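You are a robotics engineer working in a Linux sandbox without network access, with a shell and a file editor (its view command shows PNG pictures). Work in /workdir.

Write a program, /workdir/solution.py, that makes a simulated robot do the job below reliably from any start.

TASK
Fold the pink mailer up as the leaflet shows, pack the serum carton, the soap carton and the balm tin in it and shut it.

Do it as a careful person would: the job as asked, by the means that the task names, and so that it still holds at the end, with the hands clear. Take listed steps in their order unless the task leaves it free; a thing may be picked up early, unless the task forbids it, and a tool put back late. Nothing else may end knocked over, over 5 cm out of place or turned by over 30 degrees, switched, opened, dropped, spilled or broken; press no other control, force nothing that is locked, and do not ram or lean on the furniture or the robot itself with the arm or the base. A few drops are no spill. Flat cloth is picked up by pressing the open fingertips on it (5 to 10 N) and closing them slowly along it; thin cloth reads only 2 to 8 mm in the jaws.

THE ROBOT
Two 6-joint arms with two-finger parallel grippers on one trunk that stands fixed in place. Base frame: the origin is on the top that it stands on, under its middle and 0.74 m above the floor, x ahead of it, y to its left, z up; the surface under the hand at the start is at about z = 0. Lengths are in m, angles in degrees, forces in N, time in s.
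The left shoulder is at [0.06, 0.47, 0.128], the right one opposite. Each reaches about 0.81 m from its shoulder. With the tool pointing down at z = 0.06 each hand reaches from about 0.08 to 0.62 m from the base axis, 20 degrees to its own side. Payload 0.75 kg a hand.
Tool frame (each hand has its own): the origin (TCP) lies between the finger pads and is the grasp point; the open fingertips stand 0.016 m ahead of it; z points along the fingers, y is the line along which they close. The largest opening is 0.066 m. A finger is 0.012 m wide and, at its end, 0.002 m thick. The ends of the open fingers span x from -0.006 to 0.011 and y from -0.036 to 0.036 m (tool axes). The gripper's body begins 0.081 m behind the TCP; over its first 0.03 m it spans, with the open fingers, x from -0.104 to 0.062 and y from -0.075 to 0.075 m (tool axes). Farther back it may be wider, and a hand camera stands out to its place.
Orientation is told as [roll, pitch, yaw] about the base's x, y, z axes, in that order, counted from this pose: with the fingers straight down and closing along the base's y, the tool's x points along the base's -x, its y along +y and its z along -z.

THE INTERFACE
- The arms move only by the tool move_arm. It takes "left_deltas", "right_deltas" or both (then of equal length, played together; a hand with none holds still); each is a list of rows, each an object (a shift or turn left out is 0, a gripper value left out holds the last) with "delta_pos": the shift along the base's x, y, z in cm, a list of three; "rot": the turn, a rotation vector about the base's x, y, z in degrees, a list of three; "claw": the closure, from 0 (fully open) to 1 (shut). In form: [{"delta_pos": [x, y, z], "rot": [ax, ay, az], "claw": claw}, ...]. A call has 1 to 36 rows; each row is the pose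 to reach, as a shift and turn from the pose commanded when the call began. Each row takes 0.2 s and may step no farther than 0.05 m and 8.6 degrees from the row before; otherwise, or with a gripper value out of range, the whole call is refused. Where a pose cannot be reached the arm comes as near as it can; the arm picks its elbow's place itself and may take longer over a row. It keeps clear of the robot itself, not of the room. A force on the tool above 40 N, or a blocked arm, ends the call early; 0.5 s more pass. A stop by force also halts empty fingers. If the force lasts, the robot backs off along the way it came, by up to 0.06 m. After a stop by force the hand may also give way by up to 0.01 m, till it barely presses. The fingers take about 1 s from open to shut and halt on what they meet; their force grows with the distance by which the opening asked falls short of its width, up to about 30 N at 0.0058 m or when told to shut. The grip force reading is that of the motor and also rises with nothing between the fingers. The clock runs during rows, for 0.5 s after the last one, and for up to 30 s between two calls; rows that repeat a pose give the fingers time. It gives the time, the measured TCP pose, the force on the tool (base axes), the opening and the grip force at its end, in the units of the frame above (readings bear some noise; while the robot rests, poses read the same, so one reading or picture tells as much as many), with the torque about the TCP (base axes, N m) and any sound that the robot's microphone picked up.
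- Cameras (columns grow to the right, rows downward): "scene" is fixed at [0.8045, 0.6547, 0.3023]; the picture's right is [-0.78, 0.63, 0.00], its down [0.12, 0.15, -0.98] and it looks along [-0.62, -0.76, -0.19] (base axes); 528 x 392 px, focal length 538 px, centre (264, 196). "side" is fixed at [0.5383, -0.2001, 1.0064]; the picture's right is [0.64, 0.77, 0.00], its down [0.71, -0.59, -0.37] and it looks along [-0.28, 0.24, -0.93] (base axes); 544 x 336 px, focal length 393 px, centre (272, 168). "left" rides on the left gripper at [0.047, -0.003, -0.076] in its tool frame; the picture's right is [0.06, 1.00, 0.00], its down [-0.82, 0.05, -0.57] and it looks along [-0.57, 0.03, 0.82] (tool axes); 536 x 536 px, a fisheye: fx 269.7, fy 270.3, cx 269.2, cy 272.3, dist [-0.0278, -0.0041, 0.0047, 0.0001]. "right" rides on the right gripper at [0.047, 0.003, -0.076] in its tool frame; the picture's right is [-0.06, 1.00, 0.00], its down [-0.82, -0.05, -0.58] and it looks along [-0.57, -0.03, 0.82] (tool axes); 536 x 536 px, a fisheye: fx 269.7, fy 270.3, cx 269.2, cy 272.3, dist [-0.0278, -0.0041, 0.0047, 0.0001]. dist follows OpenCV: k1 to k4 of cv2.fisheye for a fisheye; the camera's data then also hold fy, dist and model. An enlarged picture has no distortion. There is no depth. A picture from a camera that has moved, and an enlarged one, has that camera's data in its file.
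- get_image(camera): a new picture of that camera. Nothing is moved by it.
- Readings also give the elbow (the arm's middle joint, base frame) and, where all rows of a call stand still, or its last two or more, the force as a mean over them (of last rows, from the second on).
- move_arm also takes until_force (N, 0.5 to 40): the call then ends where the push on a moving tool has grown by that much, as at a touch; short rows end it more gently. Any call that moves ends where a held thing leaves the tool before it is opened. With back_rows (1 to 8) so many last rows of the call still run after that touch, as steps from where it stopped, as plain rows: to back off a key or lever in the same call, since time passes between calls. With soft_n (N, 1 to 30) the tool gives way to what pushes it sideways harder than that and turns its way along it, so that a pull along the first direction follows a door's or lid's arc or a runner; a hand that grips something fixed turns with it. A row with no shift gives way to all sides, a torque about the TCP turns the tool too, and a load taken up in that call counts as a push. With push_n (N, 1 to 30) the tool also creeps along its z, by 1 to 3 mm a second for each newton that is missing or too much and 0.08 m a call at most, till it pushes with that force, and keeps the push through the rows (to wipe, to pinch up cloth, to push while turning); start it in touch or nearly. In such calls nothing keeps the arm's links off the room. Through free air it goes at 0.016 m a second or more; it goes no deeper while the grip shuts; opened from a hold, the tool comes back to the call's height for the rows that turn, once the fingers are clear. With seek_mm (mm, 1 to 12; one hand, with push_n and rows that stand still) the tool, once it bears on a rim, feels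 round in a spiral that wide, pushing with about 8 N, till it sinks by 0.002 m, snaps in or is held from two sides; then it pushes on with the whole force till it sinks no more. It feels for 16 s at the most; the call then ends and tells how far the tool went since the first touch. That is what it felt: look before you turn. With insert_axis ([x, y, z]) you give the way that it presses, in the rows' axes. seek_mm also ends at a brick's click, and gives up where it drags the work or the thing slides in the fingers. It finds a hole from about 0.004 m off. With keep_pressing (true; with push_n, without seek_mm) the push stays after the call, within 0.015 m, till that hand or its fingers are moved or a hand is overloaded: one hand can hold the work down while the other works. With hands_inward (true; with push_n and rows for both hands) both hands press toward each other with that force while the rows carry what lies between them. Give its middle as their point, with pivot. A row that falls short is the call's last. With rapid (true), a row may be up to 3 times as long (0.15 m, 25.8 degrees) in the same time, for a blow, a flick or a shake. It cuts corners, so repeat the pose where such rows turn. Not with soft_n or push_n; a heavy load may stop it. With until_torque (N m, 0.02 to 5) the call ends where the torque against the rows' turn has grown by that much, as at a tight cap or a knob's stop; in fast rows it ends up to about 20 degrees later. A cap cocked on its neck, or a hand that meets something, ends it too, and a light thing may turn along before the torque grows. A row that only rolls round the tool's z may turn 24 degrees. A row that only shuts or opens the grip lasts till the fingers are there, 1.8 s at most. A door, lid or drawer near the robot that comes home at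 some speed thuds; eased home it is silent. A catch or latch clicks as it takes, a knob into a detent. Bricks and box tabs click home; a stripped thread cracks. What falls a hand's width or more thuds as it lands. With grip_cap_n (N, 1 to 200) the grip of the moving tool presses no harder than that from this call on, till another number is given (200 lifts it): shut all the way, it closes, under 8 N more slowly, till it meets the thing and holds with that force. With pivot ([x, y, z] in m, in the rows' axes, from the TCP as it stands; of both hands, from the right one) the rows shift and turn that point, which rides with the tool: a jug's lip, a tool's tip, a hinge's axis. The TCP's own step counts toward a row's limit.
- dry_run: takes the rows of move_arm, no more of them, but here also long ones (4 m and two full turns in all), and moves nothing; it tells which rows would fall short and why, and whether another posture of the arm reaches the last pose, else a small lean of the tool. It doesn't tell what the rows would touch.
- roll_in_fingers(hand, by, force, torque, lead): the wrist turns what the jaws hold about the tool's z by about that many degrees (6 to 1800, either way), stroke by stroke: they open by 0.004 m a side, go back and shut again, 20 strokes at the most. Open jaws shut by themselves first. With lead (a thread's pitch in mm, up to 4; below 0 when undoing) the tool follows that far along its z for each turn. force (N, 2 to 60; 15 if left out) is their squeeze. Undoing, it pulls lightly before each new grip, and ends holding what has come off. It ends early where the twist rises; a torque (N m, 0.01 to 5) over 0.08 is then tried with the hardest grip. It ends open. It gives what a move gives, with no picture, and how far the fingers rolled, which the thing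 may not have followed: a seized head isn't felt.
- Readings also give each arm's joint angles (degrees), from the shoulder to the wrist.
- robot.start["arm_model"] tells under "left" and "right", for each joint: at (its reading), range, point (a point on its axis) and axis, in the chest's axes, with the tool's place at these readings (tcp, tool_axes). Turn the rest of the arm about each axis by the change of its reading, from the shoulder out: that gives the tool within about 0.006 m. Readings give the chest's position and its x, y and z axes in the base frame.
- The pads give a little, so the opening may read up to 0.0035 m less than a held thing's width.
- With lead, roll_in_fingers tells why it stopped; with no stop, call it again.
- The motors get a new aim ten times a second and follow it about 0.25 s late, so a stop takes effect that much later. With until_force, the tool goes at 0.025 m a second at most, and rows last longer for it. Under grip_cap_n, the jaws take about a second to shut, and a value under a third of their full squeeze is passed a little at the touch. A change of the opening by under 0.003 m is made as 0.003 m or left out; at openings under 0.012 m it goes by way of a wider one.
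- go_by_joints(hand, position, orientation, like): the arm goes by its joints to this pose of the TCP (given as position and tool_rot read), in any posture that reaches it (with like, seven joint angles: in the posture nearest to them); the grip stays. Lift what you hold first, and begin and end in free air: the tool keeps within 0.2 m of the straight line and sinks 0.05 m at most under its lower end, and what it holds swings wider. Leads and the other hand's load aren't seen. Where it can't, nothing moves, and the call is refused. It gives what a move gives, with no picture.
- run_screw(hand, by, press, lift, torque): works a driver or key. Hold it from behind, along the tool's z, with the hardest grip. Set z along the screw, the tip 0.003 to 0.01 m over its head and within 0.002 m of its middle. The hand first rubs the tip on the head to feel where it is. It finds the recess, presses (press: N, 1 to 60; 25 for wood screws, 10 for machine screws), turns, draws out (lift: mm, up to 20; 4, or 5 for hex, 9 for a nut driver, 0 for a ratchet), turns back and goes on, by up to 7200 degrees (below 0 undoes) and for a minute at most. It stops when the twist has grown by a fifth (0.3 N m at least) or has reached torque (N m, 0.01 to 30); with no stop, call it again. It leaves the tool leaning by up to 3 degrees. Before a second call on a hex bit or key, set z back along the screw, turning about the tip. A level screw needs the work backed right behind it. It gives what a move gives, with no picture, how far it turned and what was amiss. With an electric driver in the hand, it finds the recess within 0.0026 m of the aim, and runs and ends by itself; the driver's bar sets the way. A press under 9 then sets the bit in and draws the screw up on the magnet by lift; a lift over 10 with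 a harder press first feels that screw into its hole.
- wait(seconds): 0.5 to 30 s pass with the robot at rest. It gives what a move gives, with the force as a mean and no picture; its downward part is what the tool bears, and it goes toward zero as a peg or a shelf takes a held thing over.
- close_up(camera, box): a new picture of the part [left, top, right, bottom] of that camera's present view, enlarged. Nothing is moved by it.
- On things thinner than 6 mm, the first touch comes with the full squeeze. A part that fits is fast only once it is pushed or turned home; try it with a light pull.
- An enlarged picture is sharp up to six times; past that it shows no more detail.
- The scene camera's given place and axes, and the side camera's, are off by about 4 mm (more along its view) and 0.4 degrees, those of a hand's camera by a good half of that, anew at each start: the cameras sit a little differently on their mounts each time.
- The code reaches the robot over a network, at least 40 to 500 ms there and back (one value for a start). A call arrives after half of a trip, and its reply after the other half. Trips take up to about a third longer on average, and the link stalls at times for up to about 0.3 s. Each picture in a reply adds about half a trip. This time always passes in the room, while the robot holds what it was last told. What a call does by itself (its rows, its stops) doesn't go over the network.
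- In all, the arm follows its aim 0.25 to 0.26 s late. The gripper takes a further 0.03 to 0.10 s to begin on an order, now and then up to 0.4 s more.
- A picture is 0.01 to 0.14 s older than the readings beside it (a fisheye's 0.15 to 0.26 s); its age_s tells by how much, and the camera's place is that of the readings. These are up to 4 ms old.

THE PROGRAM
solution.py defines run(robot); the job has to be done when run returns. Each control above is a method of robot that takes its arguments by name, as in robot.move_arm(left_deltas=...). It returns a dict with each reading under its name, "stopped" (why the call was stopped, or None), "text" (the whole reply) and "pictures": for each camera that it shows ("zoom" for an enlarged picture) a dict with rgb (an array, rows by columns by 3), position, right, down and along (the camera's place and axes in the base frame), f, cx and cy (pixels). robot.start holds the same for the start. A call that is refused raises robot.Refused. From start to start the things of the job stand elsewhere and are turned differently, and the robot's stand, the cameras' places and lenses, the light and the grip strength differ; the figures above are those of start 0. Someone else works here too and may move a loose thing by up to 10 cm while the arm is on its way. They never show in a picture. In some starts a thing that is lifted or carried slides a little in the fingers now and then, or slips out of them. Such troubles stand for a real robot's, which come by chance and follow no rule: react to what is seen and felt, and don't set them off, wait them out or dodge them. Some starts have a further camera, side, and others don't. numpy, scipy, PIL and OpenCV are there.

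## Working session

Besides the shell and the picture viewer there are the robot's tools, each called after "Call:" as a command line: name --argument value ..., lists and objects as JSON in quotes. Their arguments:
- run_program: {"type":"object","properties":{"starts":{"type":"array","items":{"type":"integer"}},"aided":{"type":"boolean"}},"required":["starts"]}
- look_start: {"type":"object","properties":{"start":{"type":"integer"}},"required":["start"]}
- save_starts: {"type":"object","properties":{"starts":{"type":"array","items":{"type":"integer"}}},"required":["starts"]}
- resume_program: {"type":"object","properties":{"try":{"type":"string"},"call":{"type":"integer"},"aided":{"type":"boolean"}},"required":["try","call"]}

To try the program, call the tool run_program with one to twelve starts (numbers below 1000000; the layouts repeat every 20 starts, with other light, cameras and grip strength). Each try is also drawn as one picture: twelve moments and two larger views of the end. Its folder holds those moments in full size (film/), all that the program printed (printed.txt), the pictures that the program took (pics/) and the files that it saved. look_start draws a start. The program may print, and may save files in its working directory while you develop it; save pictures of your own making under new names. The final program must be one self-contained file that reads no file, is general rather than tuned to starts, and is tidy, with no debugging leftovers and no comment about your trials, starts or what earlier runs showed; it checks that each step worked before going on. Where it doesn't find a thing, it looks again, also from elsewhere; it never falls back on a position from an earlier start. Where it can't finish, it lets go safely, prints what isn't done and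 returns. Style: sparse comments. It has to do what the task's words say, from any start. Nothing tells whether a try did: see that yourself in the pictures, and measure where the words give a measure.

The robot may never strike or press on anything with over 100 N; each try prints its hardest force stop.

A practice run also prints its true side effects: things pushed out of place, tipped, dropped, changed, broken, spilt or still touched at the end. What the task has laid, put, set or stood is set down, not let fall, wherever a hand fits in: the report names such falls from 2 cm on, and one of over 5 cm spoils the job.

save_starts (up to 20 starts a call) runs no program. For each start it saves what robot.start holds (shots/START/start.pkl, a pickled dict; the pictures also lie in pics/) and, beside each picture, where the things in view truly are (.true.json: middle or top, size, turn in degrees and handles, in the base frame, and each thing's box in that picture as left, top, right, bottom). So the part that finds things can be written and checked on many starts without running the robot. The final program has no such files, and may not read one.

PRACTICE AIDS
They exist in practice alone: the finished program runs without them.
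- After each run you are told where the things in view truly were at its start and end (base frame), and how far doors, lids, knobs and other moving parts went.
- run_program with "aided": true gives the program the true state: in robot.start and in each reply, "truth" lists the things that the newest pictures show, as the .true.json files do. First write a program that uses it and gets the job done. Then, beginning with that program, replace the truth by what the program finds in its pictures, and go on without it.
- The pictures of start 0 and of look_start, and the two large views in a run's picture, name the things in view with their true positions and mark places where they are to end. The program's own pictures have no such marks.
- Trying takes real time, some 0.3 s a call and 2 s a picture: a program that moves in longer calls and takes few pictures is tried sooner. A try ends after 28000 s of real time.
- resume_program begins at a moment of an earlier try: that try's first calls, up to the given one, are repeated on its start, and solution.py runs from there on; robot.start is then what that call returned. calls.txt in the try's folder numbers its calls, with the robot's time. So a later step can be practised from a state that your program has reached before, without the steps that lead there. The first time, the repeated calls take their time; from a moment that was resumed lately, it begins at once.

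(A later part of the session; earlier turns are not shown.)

```bash
cd /workdir && cat dev/model.py dev/vision.py dev/track.py
```

```text
# ---------------------------------------------------------------- the mailer
# Its frame: the middle of its floor, u toward the front wall, v to the left of that, z up.

CARD = 3.


def both_sides(points): return vec(*points, *[(u, -v) for u, v in points[::-1]])


def blank():
    """Panels by name: (parent, hinge point, hinge axis, outline on the flat blank)."""
    ear = vec((62.3, 94.5), (62.3, 146.3), (66.3, 150.3), (102.4, 150.3), (115.6, 125.8), (118.2, 94.5))
    wing = vec((-122.8, 87.8), (-123.6, 94.6), (-126.4, 102.6), (-133.2, 112.6), (-142, 120.6), (-154, 128.6),
               (-171.6, 138.8), (-209.6, 138.8), (-227.2, 87.8))
    inner = both_sides([(165.5, 56.4), (225.2, 53.6), (225.2, 42.4), (228, 40.6), (228, 21.8), (225.2, 20)])[:, ::-1]
    panels = {
        'floor': (None, None, None, both_sides([(59, 98), (-59, 98)])),
        'front': ('floor', (59, 0), (0, -1), both_sides([(109.6, 2), (114.5, 9), (120.3, 10.7), (120.3, 95), (59, 95)])),
        'back': ('floor', (-59, 0), (0, 1), both_sides([(-59, 95), (-119.7, 95)])),
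        'lid': ('back', (-119.7, 0), (0, 1), both_sides([(-119.7, 87.8), (-234, 87.8)])),
        'tuck': ('lid', (-234, 0), (0, 1),
                 both_sides([(-234, 82.4), (-269, 82.4), (-277, 81), (-283.3, 76.5), (-287.7, 70), (-289.2, 62)]))}
    for s in (1, -1):
        panels['front ear', s] = 'front', (0, 94.5 * s), (s, 0), ear * [1, s]
        panels['back ear', s] = 'back', (0, 94.5 * s), (s, 0), ear * [-1, s]
        panels['outer', s] = 'floor', (0, 98 * s), (s, 0), both_sides([(98 * s, 60.4), (159.5 * s, 60.4)])[:, ::-1]
        panels['top', s] = ('outer', s), (0, 159.5 * s), (s, 0), both_sides([(159.5 * s, 56.6), (165.5 * s, 56.4)])[:, ::-1]
        panels['inner', s] = ('top', s), (0, 165.5 * s), (s, 0), inner * [1, s]
        panels['wing', s] = 'lid', (0, 87.8 * s), (s, 0), wing * [1, s]
    return panels


PANELS = blank()
SLOTS = [vec((18.4, 89.7), (43.6, 89.7), (43.6, 94.5), (18.4, 94.5)) * [a, b] for a in (1, -1) for b in (1, -1)]


def placed(place):
    """The mailer's frame from (x, y, heading)."""
    return vec(place[0], place[1], 0), Rz(place[2])


def frames(angles, floor=(np.zeros(3), np.eye(3))):
    out = {'floor': floor}
    for name, (parent, point, axis, _) in PANELS.items():
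        if parent:
            (p, R), hinge, turn = out[parent], vec(*point, CARD / 2), rv(vec(*axis, 0) * angles.get(name, 0.))
            out[name] = p + R @ (hinge - turn @ hinge), R @ turn
    return out


# ---------------------------------------------------------------- seeing

def project(view, points):
    x, y, z = np.moveaxis((points - view['position']) @ view['axes'], -1, 0)
    if view.get('model') == 'fisheye':
        r = np.hypot(x, y) + 1e-9
        t = np.arctan2(r, z)
        s = t * np.polyval([*view['dist'][::-1], 1], t * t) / r
    else:
        s = 1 / np.maximum(z, 1.)
    return np.stack([view['cx'] + view['f'] * x * s, view['cy'] + view.get('fy', view['f']) * y * s], -1)


def rays(view, pixels):
    x, y = (pixels[..., 0] - view['cx']) / view['f'], (pixels[..., 1] - view['cy']) / view.get('fy', view['f'])
    z = np.ones_like(x)
    if view.get('model') == 'fisheye':
        t = r = np.hypot(x, y) + 1e-9
        for _ in range(5):
            t = r / np.polyval([*view['dist'][::-1], 1], t * t)
        x, y, z = x / r * np.sin(t), y / r * np.sin(t), np.cos(t)
    d = np.stack([x, y, z], -1) @ view['axes'].T
    return d / np.linalg.norm(d, axis=-1, keepdims=True)


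def sample(image, pixels, outside=np.nan):
    return ndi.map_coordinates(image, [pixels[..., 1] - .5, pixels[..., 0] - .5], order=1, cval=outside)


def shifted(view, change):
    return dict(view, position=view['position'] + change[:3], axes=rv(change[3:6]) @ view['axes'])


def develop(view):
    """Adds maps of brightness (1 on the table), of tint, and of pinkness (0 on grey, 1 on the mailer)."""
    rgb = cv2.GaussianBlur(view['rgb'].astype(np.float32), (0, 0), .7) + 6
    red, blue, light = np.log(rgb[..., 0] / rgb[..., 1]), np.log(rgb[..., 2] / rgb[..., 1]), rgb.mean(2)
    lit = light > .6 * np.percentile(light, 85)
    grey = lit & (red < np.percentile(red[lit], 5) + .2)
    red, blue = red - np.median(red[grey]), blue - np.median(blue[grey])
    pink = np.clip((red + 2 * np.minimum(blue, 0) + 3 * np.minimum(red - blue, 0)) / .4, 0, 1.3)
    return dict(view, light=light / np.percentile(light[lit], 60), tint=(red, blue), pink=pink)


def flat_blank(scale):
    mask = np.zeros((int(640 * scale),) * 2, np.float32)
    for *_, outline in PANELS.values():
        cv2.fillPoly(mask, [np.round(((outline[:, ::-1] + 320) * scale - .5) * 16).astype(np.int32)], 1, shift=4)
    return mask


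def rim_points():
    mask, points, normals = flat_blank(2), [], []
    def solid(p): return mask[int((p[0] + 320) * 2), int((p[1] + 320) * 2)] > 0
    for *_, outline in PANELS.values():
        for a, b in zip(outline, np.roll(outline, -1, 0)):
            along = unit(b - a)
            for s in np.arange(3, np.linalg.norm(b - a) - 2, 5):
                for n in (along[::-1] * [1, -1], along[::-1] * [-1, 1]):
                    p = a + s * along
                    if solid(p - 1.5 * n) and not solid(p + 1.5 * n) and not solid(p + 7 * n):
                        points.append((*p, CARD))
                        normals.append((*n, 0))
    return vec(*points), vec(*normals)


RIM, RIM_NORMALS = rim_points()


def spot_blank(views):
    """Slides the blank's shape over the table as the views show it; gives its place and how much of it is seen."""
    cell = 5
    x, y = np.meshgrid(np.arange(-250, 800, cell), np.arange(-700, 700, cell), indexing='ij')
    table = np.stack([x + cell / 2, y + cell / 2, 0 * x + CARD], -1)
    votes = np.zeros(x.shape, np.float32)
    for view in views:
        at = project(view, table)
        pink, light = sample(view['pink'], at, 0), sample(view['light'], at, 0)
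        votes += np.where(light < .35, 0, np.where(pink > .5, 1, np.where(light > .6, -1, 0))) * (x > -30)
    shape, best = flat_blank(1 / cell), (-np.inf, None)
    shape -= .5 * (cv2.dilate(shape, np.ones((9, 9))) - shape)
    for heading in range(-180, 180, 3):
        turned = cv2.warpAffine(shape, cv2.getRotationMatrix2D((63.5, 63.5), heading, 1), shape.shape)
        score = cv2.matchTemplate(votes, turned, cv2.TM_CCORR)
        i, j = np.unravel_index(score.argmax(), score.shape)
        if score[i, j] > best[0]:
            best = score[i, j], vec(x[i, j] + 320, y[i, j] + 320, heading)
    return best[1], best[0] / shape.clip(0).sum()


def fit_view(view, place, reach=(26, 18, 12, 7, 4, 3)):
    """Finds where the camera stands relative to the flat blank, from the blank's rim."""
    p, R = placed(place)
    points, outward = p + RIM @ R.T, RIM_NORMALS @ R.T
    change, rows = np.zeros(6), np.arange(len(points))
    for wide in reach:
        now = shifted(view, change)
        at = project(now, points)
        normal = (project(now, points + np.cross(outward, UP)) - at)[:, ::-1] * [1, -1]
        normal *= np.sign(((project(now, points + outward) - at) * normal).sum(1, keepdims=True))
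        normal /= np.linalg.norm(normal, axis=1, keepdims=True) + 1e-9
        steps = np.arange(-wide - 3, wide + 3.01, .5)
        line = at[:, None] + normal[:, None] * steps[:, None]
        pink, light = sample(view['pink'], line), sample(view['light'], line, 0)
        drop = np.nan_to_num((pink * light.clip(0, .5) * 2)[:, :-4] - (pink * light.clip(0, .5) * 2)[:, 4:])
        k = drop[:, 4:-4].argmax(1) + 4
        a, b, c = drop[rows, k - 1], drop[rows, k], drop[rows, k + 1]
        good = (b > .22) & (light[rows, k + 8] > .55 * light[rows, k - 4]) & (light[rows, k - 4] > .3)
        if good.sum() < 30:
            return None
        target = at + normal * (steps[k + 2] + np.clip(.25 * (a - c) / np.minimum(a - 2 * b + c, -1e-6), -.5, .5))[:, None]
        fit = least_squares(lambda x: np.r_[((project(shifted(view, x), points[good]) - target[good]) * normal[good]).sum(1),
                                            x[:3] / 60, x[3:] / 10], change, loss='cauchy', f_scale=wide / 6)
        change = fit.x
    close = abs(fit.fun[:-6]) < .8
    if close.sum() < 45 or close.mean() < .6:
        return None
    found = shifted(view, change)
    spread = np.linalg.inv(fit.jac.T @ fit.jac) * .7 ** 2 + np.diag([.4] * 3 + [.08] * 3) ** 2
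    return dict(view=view, position=R.T @ (found['position'] - p), axes=R.T @ found['axes'],
                weight=np.linalg.inv(np.linalg.cholesky(spread)))


def solve_offsets(sights, place):
    """The mailer's place, and each arm's joint offsets and camera seat, that best explain the sights."""
    prior = np.tile([2, 1.5, 2, 4, 3, 2] + [2] * 3 + [.25] * 3, 2)

    def errors(x):
        (p, R), out = placed(x[:3]), [x[3:] / prior]
        for sight in sights:
            view = sight['view']
            own = x[3:].reshape(2, 12)[HANDS.index(view['name'])]
            at, axes = seated(view, own[:6], own[6:])
            out.append(sight['weight'] @ np.r_[p + R @ sight['position'] - at, vr(R @ sight['axes'] @ axes.T)])
        return np.concatenate(out)
    fit = least_squares(errors, np.r_[place, np.zeros(24)], loss='soft_l1', f_scale=2)
    return fit.x[:3], fit.x[3:].reshape(2, 12), np.sqrt(np.mean(fit.fun ** 2))


NAMES = list(PANELS)
HINGES = {name: (vec(*point, CARD / 2), vec(*axis, 0)) for name, (parent, point, axis, _) in PANELS.items() if parent}


def panel_map():
    labels = np.full((1280, 1280), -1, np.int16)
    for k, (*_, outline) in enumerate(PANELS.values()):
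        cv2.fillPoly(labels, [np.round(((outline[:, ::-1] + 320) * 2 - .5) * 16).astype(np.int32)], k, shift=4)
    return labels


LABELS = panel_map()


def panel_at(points):
    i = np.clip((points + 320) * 2, 0, 1279).astype(int)
    return LABELS[i[..., 0], i[..., 1]]


def edge_points():
    """Points along the panels' outlines: panel, panel across the crease (or -1), place and outward normal."""
    rows = []
    for k, (*_, outline) in enumerate(PANELS.values()):
        for a, b in zip(outline, np.roll(outline, -1, 0)):
            count, out = round(np.linalg.norm(b - a) / 6), unit(b - a)[::-1] * [1, -1]
            for t in (np.arange(count) + .5) / max(count, 1):
                p = a + t * (b - a)
                n = -out if panel_at(p + 1.2 * out) == k else out
                rows.append((k, panel_at(p + .8 * n), *p, 0, *n, 0))
    rows = vec(*rows)
    return rows[:, 0].astype(int), rows[:, 1].astype(int), rows[:, 2:5], rows[:, 5:]


EDGE_PANEL, EDGE_NEXT, EDGE_AT, EDGE_OUT = edge_points()


def carried(*names):
    """Which panels swing with these creases."""
    moved = set(names)
    for name, (parent, *_) in PANELS.items():
        if parent in moved:
            moved.add(name)
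    return np.array([name in moved for name in NAMES])


class Shape:
    """The mailer at a place, with its creases at given angles."""

    def __init__(self, place, angles):
        self.place, self.angles = place, angles
        self.frames = frames(angles, placed(place))
        self.P, self.R = (np.array([self.frames[name][i] for name in NAMES]) for i in (0, 1))

    def nearest(self, eye, points):
        """How far along each sight line the first panel lies, with the given point at 1."""
        start, way = np.einsum('kji,kj->ki', self.R, eye - self.P)[:, None], (points - eye) @ self.R
        t = (CARD / 2 - start[..., 2]) / (way[..., 2] + 1e-9)
        hit = panel_at(start[..., :2] + t[..., None] * way[..., :2]) == np.arange(len(NAMES))[:, None]
        return np.where(hit & (t > 0), t, np.inf).min(0)

    def edges(self, view, panels):
        """Those edges of the panels that the view should show."""
        eye, pick = view['position'], panels[EDGE_PANEL]
        k, beyond = EDGE_PANEL[pick], EDGE_NEXT[pick]
        R, face = self.R[k], self.R[k, :, 2]
        out = np.einsum('nij,nj->ni', R, EDGE_OUT[pick])
        points = self.P[k] + np.einsum('nij,nj->ni', R, EDGE_AT[pick] + CARD / 2 * UP)
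        sight = (points - eye) / np.linalg.norm(points - eye, axis=1, keepdims=True)
        facing = -(face * sight).sum(1)
        bend = np.where(beyond < 0, 0, atan(-(self.R[beyond, :, 2] * out).sum(1), (self.R[beyond, :, 2] * face).sum(1)))
        points += np.sign(facing)[:, None] * CARD / 2 * (face - out * np.clip(bend / 90, -1, 1)[:, None])
        along = np.cross(face, out)
        aside = np.cross(along, sight)
        aside *= np.sign((aside * out).sum(1, keepdims=True)) / np.linalg.norm(aside, axis=1, keepdims=True)
        at = project(view, points)
        normal = (project(view, points + along) - at)[:, ::-1] * [1, -1]
        normal *= np.sign(((project(view, points + aside) - at) * normal).sum(1, keepdims=True))
        normal /= np.linalg.norm(normal, axis=1, keepdims=True) + 1e-9
        seen = ((self.nearest(eye, points - 2 * aside) > 1 - 1 / np.linalg.norm(points - eye, axis=1)) & (abs(facing) > .08)
                & ((beyond < 0) | (abs(bend) > 30)) & (sample(view['light'], at - 3 * normal, 0) > .2))
        rim = np.isinf(self.nearest(eye, points + 5 * aside))
        return dict(panel=k[seen], points=points[seen], aside=aside[seen], at=at[seen], normal=normal[seen], rim=rim[seen])


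def edge_strength(view, edges, reach):
    """Along each edge's normal, how much the picture looks like that edge; NaN where something dark hides it."""
    steps = np.arange(-reach - 2.5, reach + 2.51, .5)
    line = edges['at'][:, None] + edges['normal'][:, None] * steps[:, None]
    pink, light = sample(view['pink'], line).clip(0, 1), sample(view['light'], line)
    inside, outside = np.s_[:, 2:-8], np.s_[:, 8:-2]
    drop, shade = pink[inside] - pink[outside], abs(np.log(light[inside] / light[outside]))
    strength = np.where(edges['rim'][:, None], 1.6 * drop, np.maximum(2.2 * drop, 3 * shade + abs(drop)) * (pink[inside] > .5))
    dark = (light < .33) & (pink < .8) | (light < .16)
    return steps[5:-5], np.where(dark[:, :-10] | dark[:, 10:] & (light[:, 10:] < .28), np.nan, strength)


def agreement(shape, views, panels):
    total = 0.
    for view in views:
        edges = shape.edges(view, panels)
        strength = edge_strength(view, edges, 1.5)[1]
        clear = ~np.isnan(strength).any(1)
        total += (strength[clear].max(1, initial=0).clip(0, 1) - np.where(edges['rim'], .5, .4)[clear]).sum()
    return total


def search_place(shape, views, panels, reach, turn, step):
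    """The place nearby at which the most of the outline has pink inside it and none outside."""
    shifts = np.stack(np.meshgrid(*[np.arange(-reach, reach + 1, step)] * 2, [0]), -1).reshape(-1, 1, 3)
    turns, centre = np.arange(-turn, turn + .1, step / 2), placed(shape.place)[0]
    score = np.zeros((len(turns), len(shifts)))
    for view in views:
        edges = shape.edges(dict(view, light=np.ones_like(view['light'])), panels)
        votes = np.where(view['light'] < .3, 0, view['pink'].clip(.2, .7) * 4 - 1.8)
        for sign in (1, -1):
            points = (edges['points'] - sign * step * edges['aside'])[edges['rim']][::1 + step // 4] - centre
            for i, a in enumerate(turns):
                score[i] += sign * sample(votes, project(view, centre + shifts + points @ Rz(a).T), 0).sum(1)
    i, j = np.unravel_index(score.argmax(), score.shape)
    return shape.place + [*shifts[j, 0, :2], turns[i]]


def refine(shape, views, panels, doubts, reach=(9, 6, 4, 3, 2), loose=30):
    """Draws the model's edges onto those in the views, whose cameras may be a little off; also tells how well they fit."""
    names, first = list(doubts), shape
    prior = np.r_[loose, loose, loose / 2, list(doubts.values()), np.concatenate([view['doubt'] for view in views])]
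    x, n = np.zeros(len(prior)), 3 + len(names)
    for wide in reach:
        rows, gaps, noise, found = [], [], [], []
        for i, view in enumerate(views):
            view = shifted(view, x[n + 6 * i:])
            edges = shape.edges(view, panels)
            steps, strength = edge_strength(view, edges, wide)
            clear = ~np.isnan(strength[:, len(steps) // 2])
            strength = np.nan_to_num(strength)
            best = (strength.clip(0, 1.2) + .3 * strength - .25 * (steps / wide) ** 2).argmax(1)
            good = strength[np.arange(len(best)), best] > .4
            found.append((good & (abs(steps[best]) < 1.6))[clear & edges['rim']])
            points, panel = edges['points'][good], edges['panel'][good]
            pull = np.stack([((project(view, points + e) - edges['at'][good]) * edges['normal'][good]).sum(1) for e in np.eye(3)], 1)
            J = np.zeros((len(points), len(x)))
            J[:, :2], J[:, 2] = pull[:, :2], np.radians(np.cross(points - shape.P[0], pull)[:, 2])
            for j, name in enumerate(names, 3):
                (p, R), (hinge, axis) = shape.frames[name], HINGES[name]
                J[:, j] = np.radians(np.cross(points - p - R @ hinge, pull) @ R @ axis) * carried(name)[panel]
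            J[:, n + 6 * i:n + 6 * i + 6] = -np.c_[pull, np.radians(np.cross(points - view['position'], pull))]
            rows.append(J)
            gaps.append(steps[best][good])
            noise.append(np.where(edges['rim'], 2, 5)[good])
        J, gaps, noise, change = np.concatenate(rows), np.concatenate(gaps), np.concatenate(noise), 0 * x
        for scale in (wide, wide / 2, wide / 3, wide / 3):
            weighted = J.T / noise ** 2 / (1 + ((gaps - J @ change) / scale) ** 2)
            spread = np.linalg.inv(weighted @ J + np.diag(prior ** -2))
            change = spread @ (weighted @ gaps - x / prior ** 2)
        x += change
        shape = Shape(first.place + x[:3], {**first.angles, **{name: first.angles.get(name, 0) + a for name, a in zip(names, x[3:])}})
    shape.cameras, shape.fit = x[n:].reshape(-1, 6), sum(map(np.sum, found)) / max(sum(map(len, found)), 80)
    shape.found, shape.rims = [int(f.sum()) for f in found], [len(f) for f in found]  # dev
    return shape


def side_wall(s, *angles): return {(name, s): a for name, a in zip(('outer', 'top', 'inner'), angles)}


def guesses(name):
    """The ways in which a crease may stand; a side wall's three are tried together."""
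    if name[0] == 'outer':
        return [side_wall(name[1], a, b * .6, b * .4) for a in range(0, 73, 6) for b in range(0, 136, 9)] + [side_wall(name[1], 90, 85, 95)]
    if name == 'lid':
        return [{name: a, 'tuck': 90 if a > 60 else 55} for a in range(0, 91, 3)]
    return [{name: a} for a in range(-60 if name[0] == 'front ear' else 0, 125, 3)]


def shown(angles):
    """All panels but those inside a closed side wall or under the shut lid."""
    hidden = [(ear, s) for s in (1, -1) for ear in ('front ear', 'back ear') if angles.get(('outer', s), 0) > 80]
    if angles.get('lid', 0) > 80:
        hidden += ['tuck'] + [(name, s) for s in (1, -1) for name in ('wing', 'inner')]
    return ~carried(*hidden)


def follow(shape, views, names, reach=12, turn=4, step=3):
    """Finds the mailer near where it was, then the named creases' angles."""
    def doubts(angles, panels): return {name: 3 for name, a in angles.items() if (a or name in names) and panels[NAMES.index(name)]}
    steady = shown(shape.angles) & ~carried(*names)
    place = search_place(shape, views, steady, reach, turn, step)
    shape = refine(Shape(place, shape.angles), views, steady, doubts(shape.angles, steady))
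    aligned, angles = [shifted(view, change) for view, change in zip(views, shape.cameras)], shape.angles
    for i, name in enumerate(names):
        panels = carried(name) & ~carried(*names[i + 1:])
        angles = max(({**angles, **guess} for guess in guesses(name)),
                     key=lambda guess: agreement(Shape(shape.place, guess), aligned, panels & shown(guess)))
    return refine(Shape(shape.place, angles), views, shown(angles), doubts(angles, shown(angles)), (5, 4, 3, 2))
```

```bash
cd /workdir && cat dev/items.py dev/calib.py dev/job.py
```

```text
# ---------------------------------------------------------------- the things to pack

BOARD = 9.


class Item(NamedTuple):
    name: str
    size: np.ndarray
    ink: callable   # how much a tint is that of its print
    spot: tuple     # its place in the box
    lean: float     # the hand leans away from the lid and tilts away from the side wall
    tilt: float
    off: float      # where it is gripped along its length

    @property
    def round(self): return self.size[0] == self.size[1]

    @property
    def grip(self): return Pose(vec(self.off, 0, 9), ori(180, self.lean, 180), min(self.size[1] + 26, OPEN))

    def skin(self):
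        """Points on its print (0), on its label (1) and just outside its print (2), each with the way it shows."""
        a, b, high = self.size / [2, 2, 1]
        if self.round:
            rows = [(r * cos(t), r * sin(t), high, *UP, kind) for t in range(0, 360, 15)
                    for r, kind in ((10, 1), (16.7, 1), (18.7, 0), (20.6, 0), (22.6, 2))]
        else:
            rows = []
            for s in (1, -1):
                for x, kind in ((.25 * a, 1), (.68 * a - 1, 1), (.68 * a + 1, 0), (a - 1, 0)):
                    rows += [(s * x, y, high, *UP, kind) for y in np.linspace(-1, 1, 4) * (b - 1 - 2 * kind)]
                    rows += [(s * x, t * b, z, 0, t, 0, kind) for t in (1, -1) for z in (1 + 2 * kind, high - 4)]
                for z, out in ((0, 1), (high, -1)):
                    rows += [(s * x, t * (b + 1), z, 0, t * out, 0, 2) for t in (1, -1) for x in (.76 * a, .92 * a)]
                    rows += [(s * (a + 1), y, z, s * out, 0, 0, 2) for y in (-b / 2, b / 2)]
                rows += [(s * a, y, z, s, 0, 0, 0) for y in (1 - b, b - 1) for z in (1, high - 4)]
        rows = vec(*rows)
        return rows[:, :3], rows[:, 3:6], rows[:, 6]


ITEMS = (Item('balm tin', vec(48, 48, 22), lambda red, blue: np.minimum(.05 - blue - 2 * red, 3 * red - .18) / .3, (22, -5), 0, 0, 0),
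         Item('soap carton', vec(68, 44, 22), lambda red, blue: np.minimum(blue - .6 * red, 2 * red) / .28, (-19, 45), 19, 7, 0),
         Item('serum carton', vec(96, 29, 29), lambda red, blue: (-red - .04 - np.maximum(blue, 0)) / .17, (-2, -53), 15, -7, -8))


class Finder:
    """Rates poses of an item by how well its print and white label fall on those colours in a view."""

    def __init__(self, item, view):
        red, blue = view['tint']
        self.item, self.view, self.skin = item, view, item.skin()
        self.ink = item.ink(red, blue).clip(0, 1) * (view['light'] > .16)
        self.white = (1.4 - np.hypot(red, blue) / .22).clip(0, 1) * (view['light'] / .5).clip(.3, 1)

    def rate(self, P, R):
        points, normals, kinds = self.skin
        points, normals = P[:, None] + points @ R.swapaxes(1, 2), normals @ R.swapaxes(1, 2)
        sight, at = self.view['position'] - points, project(self.view, points)
        weight = ((normals * sight).sum(-1) / np.linalg.norm(sight, axis=-1)).clip(1e-6, .4)
        ink, white, spill = (np.average(sample(image, at[:, kinds == k], 0), 1, weight[:, kinds == k])
                             for k, image in enumerate((self.ink, self.white, self.ink)))
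        return np.sqrt(ink * white) * (1 - .3 * spill)

    def climb(self, p, R, free):
        """Improves a pose by the free ones of its own shifts x, y, z and turns about them; gives its rating first."""
        moves = np.stack(np.meshgrid(*[(0, 1, -1) if f else (0,) for f in free]), -1).reshape(-1, 6)
        for step in (4, 4, 2, 2, 2, 2, 1, 1, 1, 1, .5, .5, .5, .25, .25):
            P, turns = p + step * moves[:, :3] @ R.T, R @ Rotation.from_rotvec(step * moves[:, 3:], degrees=True).as_matrix()
            rating = self.rate(P, turns)
            p, R = P[rating.argmax()], turns[rating.argmax()]
        return rating.max(), p, R

    def search(self):
        """Its place and axes where it lies within the left hand's part of the table, or None."""
        length, _, high = self.item.size
        arm = 0 if self.item.round else .42 * length
        free = 1, 1, 0, 0, 0, arm
        x, y = np.meshgrid(np.arange(100, 480, 2.), np.arange(-180, 460, 2.))
        top = sample(self.ink, project(self.view, np.stack([x, y, 0 * x + BOARD + high], -1)), 0)
        blobs, found = ndi.label(cv2.dilate(top, np.ones((3, 3))) > .4)[0], [(0, None, None)]
        shifts = np.stack(np.meshgrid(*[np.arange(-8, 9, 4) if arm else np.arange(-20, 21, 2)] * 2, 0), -1).reshape(-1, 3)
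        turns = np.repeat([Rz(a) for a in range(0, 360 if arm else 1, 6)], len(shifts), 0)
        for k in 1 + np.argsort(-np.bincount(blobs.ravel())[1:])[:5]:
            P = vec(x[blobs == k].mean(), y[blobs == k].mean(), BOARD) + arm * turns[:, :, 0] + np.resize(shifts, (len(turns), 3))
            i = self.rate(P, turns).argmax()
            found.append(self.climb(P[i], turns[i], free))
        rating, p, R = max(found, key=lambda pose: pose[0])
        if rating > .45 and not self.on_board(p):
            rating, p, R = self.climb(vec(*p[:2], CARD / 2), R, free)
        self.rating = rating  # dev
        return (p, R) if rating > .55 else None

    def on_board(self, p):
        ring = project(self.view, p + (self.item.size[0] / 2 + 8) * vec(*[Rz(a)[0] for a in range(0, 360, 5)]))
        red, blue = (sample(tint, ring, 0) for tint in self.view['tint'])
        return ((red > .12) & (blue < -.15)).mean() > .2


# ---------------------------------------------------------------- calibration

PARK = {h: Pose(vec(300, 400 * SIDE[h], 200), ori(-60 * SIDE[h], 0)) for h in HANDS}


def survey_poses(h, place):
    """Tool poses that show the blank from many sides."""
    p, R = placed(place)
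    home, poses = atan(*(p - shoulder(h))[1::-1]), []
    for heading, lean, spin, away, u, v in ((0, 10, 0, 200, -30, 0), (50, 35, -40, 170, -20, 20), (0, 35, 80, 150, -30, -30),
                                            (-50, 35, 40, 170, 0, 0), (0, 30, -80, 130, 0, 60), (0, 0, -130, 150, 0, 20),
                                            (0, 45, 0, 130, -20, 50), (0, 0, 60, 120, -10, 40)):
        turn = ori(home + heading * SIDE[h], lean, spin * SIDE[h])
        at = p + R @ [u, v * SIDE[h], 0] - turn @ [-.12 * away, 0, away]
        at[0] = max(at[0], 215)
        while margin(h, Pose(at, turn)) < 8 and np.linalg.norm((at - shoulder(h))[:2]) > 350:
            at[:2] += 10 * unit((shoulder(h) - at)[:2])
        if margin(h, Pose(at, turn)) > 0:
            poses.append(Pose(at, turn))
    return poses


def find_blank(rig):
    views = [rig.look('scene')]
    for h in ('right', 'left', None):
        place, seen = spot_blank(views)
        if seen > .5:
            return place
        if h:
            rig.travel(hold=3, **{h: [Pose(vec(300, 120 * SIDE[h], 230), ori(-60 * SIDE[h], 0))]})
            views.append(rig.look(h))
            rig.travel(**{h: [PARK[h]]})
    raise Stuck('the flat mailer is nowhere to be seen')


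def calibrate(rig):
    """Learns the arms' offsets and the cameras' seats from pictures of the flat blank; gives its place."""
    for h in HANDS:
        rig.jump(h, PARK[h])
    for _ in range(3):
        place, sights = find_blank(rig), {h: [] for h in HANDS}
        for h in ('right', 'left'):
            for pose in survey_poses(h, place):
                rig.travel(hold=3, **{h: [pose]})
                view = rig.look(h)
                sight = fit_view(view, place if sights[h] else spot_blank([view])[0])
                if sight:
                    sights[h].append(sight)
                    place, own, rms = solve_offsets(sum(sights.values(), []), place)
                    for name, values in zip(HANDS, own):
                        rig.arms[name].offset, rig.arms[name].mount = values[:6], values[6:]
                        rig.arms[name].aim = rig.pose(name)
            rig.travel(**{h: [PARK[h]]})
        if min(map(len, sights.values())) >= 4 and rms < 2:
            view = dict(rig.zoom(placed(place)[0], 200), doubt=np.repeat([5, .5], 3))
            shape = refine(Shape(place, {}), [view], shown({}), {}, (30, 22, 15, 9, 6, 4, 3, 2), .3)
            print('calibrated', [len(s) for s in sights.values()], place.round(1), round(rms, 2), round(shape.fit, 2))  # dev
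            if shape.fit > .5:
                rig.scene_fix = shape.cameras[0]
                return place
    raise Stuck('the cameras do not agree on where the mailer lies')


# ---------------------------------------------------------------- handling

FOLD_PLACE, PACK_PLACE = vec(279, -128, 4), vec(236, -14, 0)
BOX = {'front': 90, 'back': 90, **{(name, s): 90 for name in ('front ear', 'back ear', 'outer', 'top', 'inner') for s in (1, -1)}}


def other(h): return HANDS[h == 'left']
def along(z, x): return np.c_[x, np.cross(z, x), z]
def inward(h, lean, spin=90): return ori(-90 * SIDE[h], lean, spin * SIDE[h])


def by_lower_tip(point, axes, width=OPEN, push=np.zeros(3)):
    """The pose that brings the lower of the two fingertips to this point."""
    return Pose(point + axes[:, 1] * np.sign(axes[2, 1]) * width / 2, axes, width, push)


def on_panel(pose, panel, **angles):
    """Carries a pose on the flat blank along with a panel of the erected box."""
    return pose.within(*frames({**BOX, **angles})[panel])


class Hands:
    """Moves given in the mailer's frame."""

    def __init__(self, rig, place):
        self.rig, self.place, self.angles = rig, place, {}

    def world(self, paths): return {h: [to.within(*placed(self.place)) for to in path] for h, path in paths.items()}

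    def local(self, pose):
        p, R = placed(self.place)
        return pose.within(-R.T @ p, R.T)

    def aim(self, h): return self.local(self.rig.arms[h].aim)
    def pose(self, h): return self.local(self.rig.pose(h))
    def go(self, step=25., turn=6., hold=0, lead=.9, **paths): self.rig.go(step, turn, hold, lead, **self.world(paths))
    def travel(self, hold=0, **paths): self.rig.travel(hold=hold, **self.world(paths))

    def rise(self, h, z):
        now = self.aim(h)
        if now.at[2] < z - 1:
            self.go(**{h: [now.moved(4 * UP), now.moved(max(z - now.at[2], 4) * UP)]})

    def against(self, h, path, share=.7, **options):
        """Takes this hand along the path while the other, which holds the mailer, bears against its push."""
        holder = self.aim(other(h))
        bearing = [holder.but(push=holder.push * UP - share * to.push * [1, 1, 0]) for to in path]
        self.go(**options, **{h: path, other(h): bearing})

    def land(self, h, to, start=70):
        """Comes down on what lies at this pose, and learns the fingertips' height from the touch."""
        self.travel(**{h: [to.moved(start * UP)]})
        self.go(step=15, **{h: [to.moved(14 * UP), to.moved(7 * UP)]})
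        self.rig.settle(h, tries=2)
        self.go(step=2.5, **{h: [to.moved(-UP), to.moved(-UP).but(push=-3 * UP)]})
        arm = self.rig.arms[h]
        arm.low = np.clip(arm.low + self.pose(h).at[2] - to.at[2], -6, 6)

    def pin(self, h, to, force, start):
        """Holds the mailer down with the fingertips."""
        self.land(h, to.moved((CARD + 5 * abs(to.axes[2, 0]) + 2 * abs(to.axes[2, 1])) * UP), start)
        arm = self.rig.arms[h]
        arm.aim, arm.way, arm.trim = self.rig.pose(h).but(width=to.width), np.zeros(6), np.zeros(6)
        self.go(**{h: [self.aim(h).but(push=-force * UP)]})

    def drag(self, hands, to):
        """Slides the mailer, which these hands hold, to another place; it arrives as they ease off."""
        grips, paths = {h: self.aim(h) for h in hands}, {}
        for h, grip in grips.items():
            way = [grip.within(*placed(self.place + t * (to - self.place))) for t in (0, .02, .3, .6, .9, 1)]
            paths[h] = [b.but(push=grip.push + share * (1 - grip.push[2]) * unit(b.at - a.at + 1e-9))
                        for a, b, share in zip(way, way[1:], (.2, .35, .35, .35, .25))]
        self.rig.go(12, 3, **paths)
        self.place = to
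        self.go(hold=1, **{h: [grip.but(push=share * grip.push) for share in (.6, .3, 0)] for h, grip in grips.items()})

    def lift(self, h, hinge, out, length, angle, force):
        """Raises a flat panel by the friction of one fingertip on its edge, till the crease takes a set."""
        axes = ori(atan(-out[1], -out[0]), 8, -90 if out[1] < 0 else 90)
        def at(a, r, force=0., width=42):
            way = out * cos(a) + UP * sin(a)
            return by_lower_tip(hinge + r * way, axes, width, -force * way)
        beside = at(0, length + 3, width=54)
        self.land(h, beside, 80)
        self.go(step=1.4, **{h: [beside.moved(3 * UP), beside.moved(.2 * UP)]})
        self.go(hold=2, **{h: [self.aim(h).but(width=42)]})
        catch = [self.aim(h).but(push=-f * out - UP) for f in (force / 3, force * 2 / 3, force)]
        self.against(h, catch)
        self.against(h, [at(a, length - 3, force) for a in np.r_[2:angle + 1:4]], lead=0)
        self.against(h, [at(angle, length), at(angle - 4, length + 14)], step=6)

    def fold(self, h, hinge, out, length, axes, width, angle, force, wait=0):
        """Gets a fingertip under a raised panel and pushes it over."""
        def at(a, r, force=0.):
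            normal = UP * cos(a) - out * sin(a)
            return by_lower_tip(hinge + r * (out * cos(a) + UP * sin(a)) + 1.5 * (UP - normal), axes, width, force * normal)
        self.travel(**{h: [at(45, length + 45)]})
        self.go(step=15, **{h: [at(8, length + 18)]})
        self.against(h, [at(a, length - 13, force * np.clip(a / 25 - 1, 0, 1)) for a in np.linspace(10, angle, 19)], step=8, hold=3)
        if wait:
            self.rig.call('wait', seconds=wait)
        self.against(h, [at(a, length - 13) for a in np.linspace(angle, 75, 8)] + [at(70, length + 20)], step=10)

    # The ears

    def sweep_front_ear(self, h):
        """Pushes the ear round its upright hinge, low down, so that the wall stays where it is."""
        s = SIDE[h]
        def at(a, force=0.):
            way, normal = vec(-sin(a), s * cos(a), 0), vec(-cos(a), -s * sin(a), 0)
            axes = ori(-s * np.interp(a, [40, 120], [135, 90]), 38, 90 * s)
            return Pose(vec(60, 94.5 * s, 16) + 44 * way - 4 * normal, axes, 0, force * normal)
        self.travel(**{h: [at(-80).moved(70 * UP)]})
        self.go(step=12, **{h: [at(a, 2 * (a > -30)) for a in np.r_[-80:131:10]]})
        self.go(step=15, **{h: [at(a) for a in (110, 85, 60, 40)] + [at(40).moved(65 * UP)]})

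    def crease_front_ear(self, h):
        """Brings the ear on round with one finger and pinches it against the wall."""
        s = SIDE[h]
        axes, hinge = inward(h, 10 if s < 0 else 18, 0), vec(60, 94.5 * s, 40)
        def at(a): return Pose(hinge + 40 * vec(-sin(a), s * cos(a), 0) + [OPEN / 2, 0, 0], axes)
        self.travel(**{h: [at(25).moved(45 * UP)]})
        self.go(step=12, **{h: [at(a) for a in np.r_[25:131:15]]})
        self.go(step=5, hold=8, **{h: [Pose(hinge + [-2, -35 * s, 0], axes, 0)]})
        self.go(step=5, **{h: [at(135)]})
        self.go(step=12, **{h: [at(a) for a in (115, 95, 75)]})

    def on_back_ear(self, angle, width=0, press=0):
        up, out = vec(-cos(angle), 0, sin(angle)), vec(sin(angle), 0, cos(angle))
        axes = ori(180, np.interp(angle, [0, 20, 70, 93], [-64, -38, 6, 27]), 180)
        return Pose(vec(-59, -94.5, 1.5) + 9 * up + 44 * out, axes, width, -press * UP)

    def raise_back_wall(self, angle):
        """Swings the wall up by its ear, gripped so near the hinge that pressing down holds the mailer in place."""
        grip = self.on_back_ear(angle, 24)
        self.travel(right=[grip.moved(80 * UP), grip.moved(45 * UP)])
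        self.go(step=12, right=[grip])
        self.rig.settle('right')
        self.go(hold=4, right=[grip.but(width=0)])
        self.go(step=4, turn=4, hold=2,
                right=[self.on_back_ear(a, 0, np.interp(a, [70, 93], [12, 14])) for a in np.linspace(angle, 93, 16)])
        # The ears now stand on the floor and the wall leans in, where it would jam the side wall.
        height = self.pose('right').at[2] + 3.3
        for _ in range(6):
            short = height - self.pose('right').at[2]
            if short > .6:
                self.go(hold=1, right=[self.aim('right').moved(.8 * short * UP).but(push=self.aim('right').push)])

    def leave_back_ear(self):
        self.go(hold=2, right=[self.aim('right').but(push=0 * UP), self.aim('right').but(width=22, push=0 * UP)])
        self.go(right=[self.aim('right').moved(vec(15, 0, 75))])

    # The side walls

    def on_side(self, h, finger, outer, top, inner, r, lean, width, force):
        """The inward (finger = 1) or outward (-1) fingertip on the inner wall, r from its crease."""
        s = SIDE[h]
        def way(a): return vec(0, s * cos(a), sin(a))
        total = outer + top + inner
        tip = vec(8, 98 * s, 1.5) + 61.5 * way(outer) + 6 * way(outer + top) + r * way(total) + 1.5 * way(total - 90)
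        return Pose(tip - finger * way(180 - lean) * width / 2, inward(h, lean), width, force * way(total + 90))

    def along_side(self, h, finger, *stages, hold=0):
        stages, path = vec(*stages), []
        for a, b in zip(stages, stages[1:]):
            n = int(max(abs(b - a)[:3].max() / 7, abs(b - a)[3] / 8, abs(b - a)[6] / 4, 1))
            path += [self.on_side(h, finger, *(a + t * (b - a))) for t in np.linspace(0, 1, n + 1)[1:]]
        self.against(h, path, .8, step=12, hold=hold)

    def raise_side(self, h):
        """Gets a finger under the lifted inner wall and pushes it up until the outer wall stands."""
        start = 0, 0, 9, 66, 35, 40, 0
        self.travel(**{h: [self.on_side(h, -1, *start).moved(60 * UP)]})
        self.go(step=15, **{h: [self.on_side(h, -1, *start)]})
        self.along_side(h, -1, start, (0, 0, 11, 42, 35, 40, 0), (0, 10, 25, 42, 35, 40, 2.5), (90, 10, 25, 42, 35, 40, 2.5))
        self.along_side(h, -1, (90, 10, 25, 42, 35, 40, 0), (25, 5, 20, 42, 35, OPEN, 0))

    def crease_top(self, h):
        """Pushes so near the wall's two creases that the outer one has to give."""
        def at(outer, top, inner, force, lean=35): return outer, top, inner, 7.5, lean, OPEN, force
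        self.go(step=10, **{h: [self.on_side(h, -1, *at(25, 5, 20, 0))]})
        self.rig.settle(h, tries=2)
        self.along_side(h, -1, at(25, 5, 20, 0), at(90, 5, 20, 3))
        self.along_side(h, -1, at(90, 5, 20, 3), at(90, 10, 25, 13), at(90, 50, 25, 14))
        self.along_side(h, -1, at(90, 50, 25, 14), at(90, 100, 25, 16, 20), hold=12)
        self.along_side(h, -1, at(90, 100, 25, 16, 20), at(88, 60, 20, 2), at(32, 48, 15, 0))
        self.go(**{h: [self.aim(h).moved(vec(0, 25 * SIDE[h], 45)), self.aim(h).moved(vec(0, 60 * SIDE[h], 70))]})

    def astride(self, h, width, z, down=0., v=95):
        return Pose(vec(8, SIDE[h] * v, z), inward(h, 0), width, -down * UP)

    def roll_side(self, h):
        """One finger stands the outer wall up, the other rolls the inner wall down over the ears."""
        s = SIDE[h]
        def at(a, r=48, lean=48, width=50, force=3.):
            normal = vec(0, -s * sin(a), cos(a))
            tip = vec(8, s * (98 + r * cos(a)), 1.5 + r * sin(a)) - 1.5 * normal
            return by_lower_tip(tip, inward(h, lean), width, force * normal)
        def squeezing(width, z, down): return self.astride(h, width, z, down, 99.5 - max(width, 9) / 2)
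        near = at(42, force=0).moved(vec(0, 55 * s, 0))
        self.travel(**{h: [near.moved(90 * UP), near]})
        self.go(step=10, **{h: [at(42, force=1)]})
        self.go(step=8, **{h: [at(a) for a in range(48, 91, 6)]})
        self.go(step=6, **{h: [at(90, 38, 35, 58, 2)]})
        self.along_side(h, 1, (90, 72, 20, 40, 35, 58, 3), (90, 92, 25, 40, 14, 48, 4), (90, 95, 40, 40, 0, 38, 4))
        self.go(step=4, hold=2, **{h: [squeezing(38, 15, 3)]})
        self.go(hold=3, **{h: [squeezing(w, 13, 5) for w in (34, 30, 26, 22, 18, 14, 10, 5, 0)]})

    def leave_side(self, h):
        """Eases the pinch so that the tabs drop into their slots."""
        self.go(hold=4, **{h: [self.astride(h, 12, 13, 4)]})
        self.go(hold=1, **{h: [self.astride(h, 24, 13)]})
        self.go(**{h: [self.astride(h, 24, 85)]})

    def seat_side(self, h):
        """Presses on the inner edge of the wall's top, which drives the tabs home."""
        def at(z, force=0.): return Pose(vec(14, 91 * SIDE[h], z), Ry(12) @ inward(h, -8, 180), 0, -force * UP)
        self.travel(**{h: [at(90)]})
        self.go(step=5, **{h: [at(72)]})
        self.rig.settle(h)
        self.go(step=3, hold=2, **{h: [at(65, f) for f in (0, 5, 10, 15, 20)]})
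        self.go(**{h: [at(66), at(90)]})

    def take_side(self, h):
        self.travel(**{h: [self.astride(h, 26, 85)]})
        self.go(step=12, **{h: [self.astride(h, 26, 30)]})
        self.rig.settle(h)
        self.go(hold=4, **{h: [self.astride(h, 0, 30)]})
        self.go(**{h: [self.astride(h, 0, 30, 6)]})

    def let_side_go(self, h):
        self.go(hold=3, **{h: [self.aim(h).but(push=0 * UP), self.aim(h).but(width=24, push=0 * UP)]})
        self.rise(h, 90)

    # The lid

    def on_tuck(self, h, angle, width=0, down=0., back=0.):
        s = SIDE[h]
        axes = along(vec(cos(35), -s * sin(35), 0), vec(sin(35), s * cos(35), 0))
        return on_panel(Pose(vec(-250, 10 * s, 1.5) - back * axes[:, 2], axes, width), 'tuck', tuck=angle).but(push=-down * UP)

    def take_tuck(self, h, angle):
        self.travel(**{h: [self.on_tuck(h, angle, 40, back=130), self.on_tuck(h, angle, 40, back=70)]})
        self.go(step=15, **{h: [self.on_tuck(h, angle, 40)]})
        self.rig.settle(h)
        self.go(hold=5, **{h: [self.on_tuck(h, angle)]})

    def crease_tuck(self, h):
        self.go(hold=2, **{h: [self.on_tuck(h, a, 0, 8) for a in range(0, 106, 5)]})
        self.go(**{h: [self.on_tuck(h, a, 0, 8) for a in range(100, 54, -5)]})

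    def leave_tuck(self, h, angle):
        self.go(hold=2, **{h: [self.on_tuck(h, angle), self.on_tuck(h, angle, 24)]})
        self.go(**{h: [self.on_tuck(h, angle, 24, back=110)]})

    def on_wing(self, h, angle, force=0.):
        s, width = SIDE[h], 12 + 40 * max(sin(angle), 0)
        at = vec(40 * sin(angle) - 59.5 - width / 2, s * (89 + 40 * cos(angle)), 119)
        return Pose(at, ori(-87 * s, 68), width, force * vec(max(cos(angle), 0), -s * sin(angle), 0))

    def pinch_wing(self, h):
        """Brings the wing round with one finger and pinches it against the lid."""
        start = self.on_wing(h, -45)
        self.travel(**{h: [start.moved(vec(30, 95 * SIDE[h], 50)), start.moved(vec(0, 45 * SIDE[h], 5)), start]})
        self.rig.settle(h, tries=2)
        self.against(h, [self.on_wing(h, a, np.interp(a, [-10, 15], [0, 2.5])) for a in range(-41, 156, 7)], step=8)
        self.against(h, [self.on_wing(h, 180).moved(vec(8, 0, 0)).but(width=0)], hold=5)

    def leave_wing(self, h):
        path = [self.on_wing(h, a) for a in range(165, 74, -10)]
        self.go(step=8, **{h: path + [path[-1].moved(vec(0, 60 * SIDE[h], 25))]})

    def shut_lid(self):
        """One finger bends the tuck under and the other brings the lid down, with the left hand behind the box."""
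        def spot(panel, u, tuck, lid, force, off=0.):
            return on_panel(Pose(vec(u, 15, -off), DOWN, 0, force * UP), panel, tuck=tuck, lid=lid)

        def held(tip, finger, slope, width, push):
            return Pose(tip - finger * width / 2 * vec(cos(slope), 0, -sin(slope)), Ry(slope) @ ori(90, 15), width, push)

        def bending(tuck, off=0.):
            front = spot('tuck', -263, tuck, 0, np.interp(tuck, [55, 105], [0, 5]), off)
            return held(front.at, 1, np.interp(tuck, [60, 107], [-5, -22]), np.interp(tuck, [60, 107], [46, 35]), front.push)

        def corner(lid):
            front = spot('tuck', -263, 107, lid, 5)
            rear = spot('lid', np.interp(lid, [0, 50], [-216, -203]), 107, lid, min(lid / 10, 3))
            way = front.at - rear.at
            return held(front.at, 1, atan(-way[2], way[0]), np.linalg.norm(way), front.push + rear.push)

        def pressing(lid, slope, width, force, off=0.):
            rear = spot('lid', -203, 90, lid, force, off)
            return held(rear.at, -1, slope, width, rear.push)

        def both(path, hold=0):
            self.go(step=6, hold=hold, right=path, left=[stop.but(push=vec(max(.2 * to.push[2] - to.push[0], 0), 0, 0)) for to in path])

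        stop = Pose(vec(-63, 32, 45), ori(-47 - np.clip(self.place[2], -8, 8), 72), 0)
        self.travel(left=[stop.moved(vec(-30, 160, 80)), stop.moved(vec(-20, 40, 15)), stop.moved(vec(-6, 0, 0))],
                    right=[bending(40, 25).moved(vec(0, -150, 40)), bending(40, 25), bending(40, 4)])
        self.rig.settle(*HANDS)
        both([bending(t) for t in range(44, 108, 7)])
        both([corner(a) for a in range(2, 69, 3)])
        both([pressing(68, 24, 48, 4), pressing(69, 20, OPEN, 4)], 1)
        both([pressing(a, np.interp(a, [70, 85], [18, 0]), OPEN, 5) for a in range(71, 91, 2)] + [pressing(90, 0, OPEN, 9)], 10)
        both([pressing(90, 0, OPEN, 0), pressing(90, 0, OPEN, 0, 20)])
        self.go(left=[stop.moved(vec(-20, 40, 10)), stop.moved(vec(-45, 140, 60))])
```

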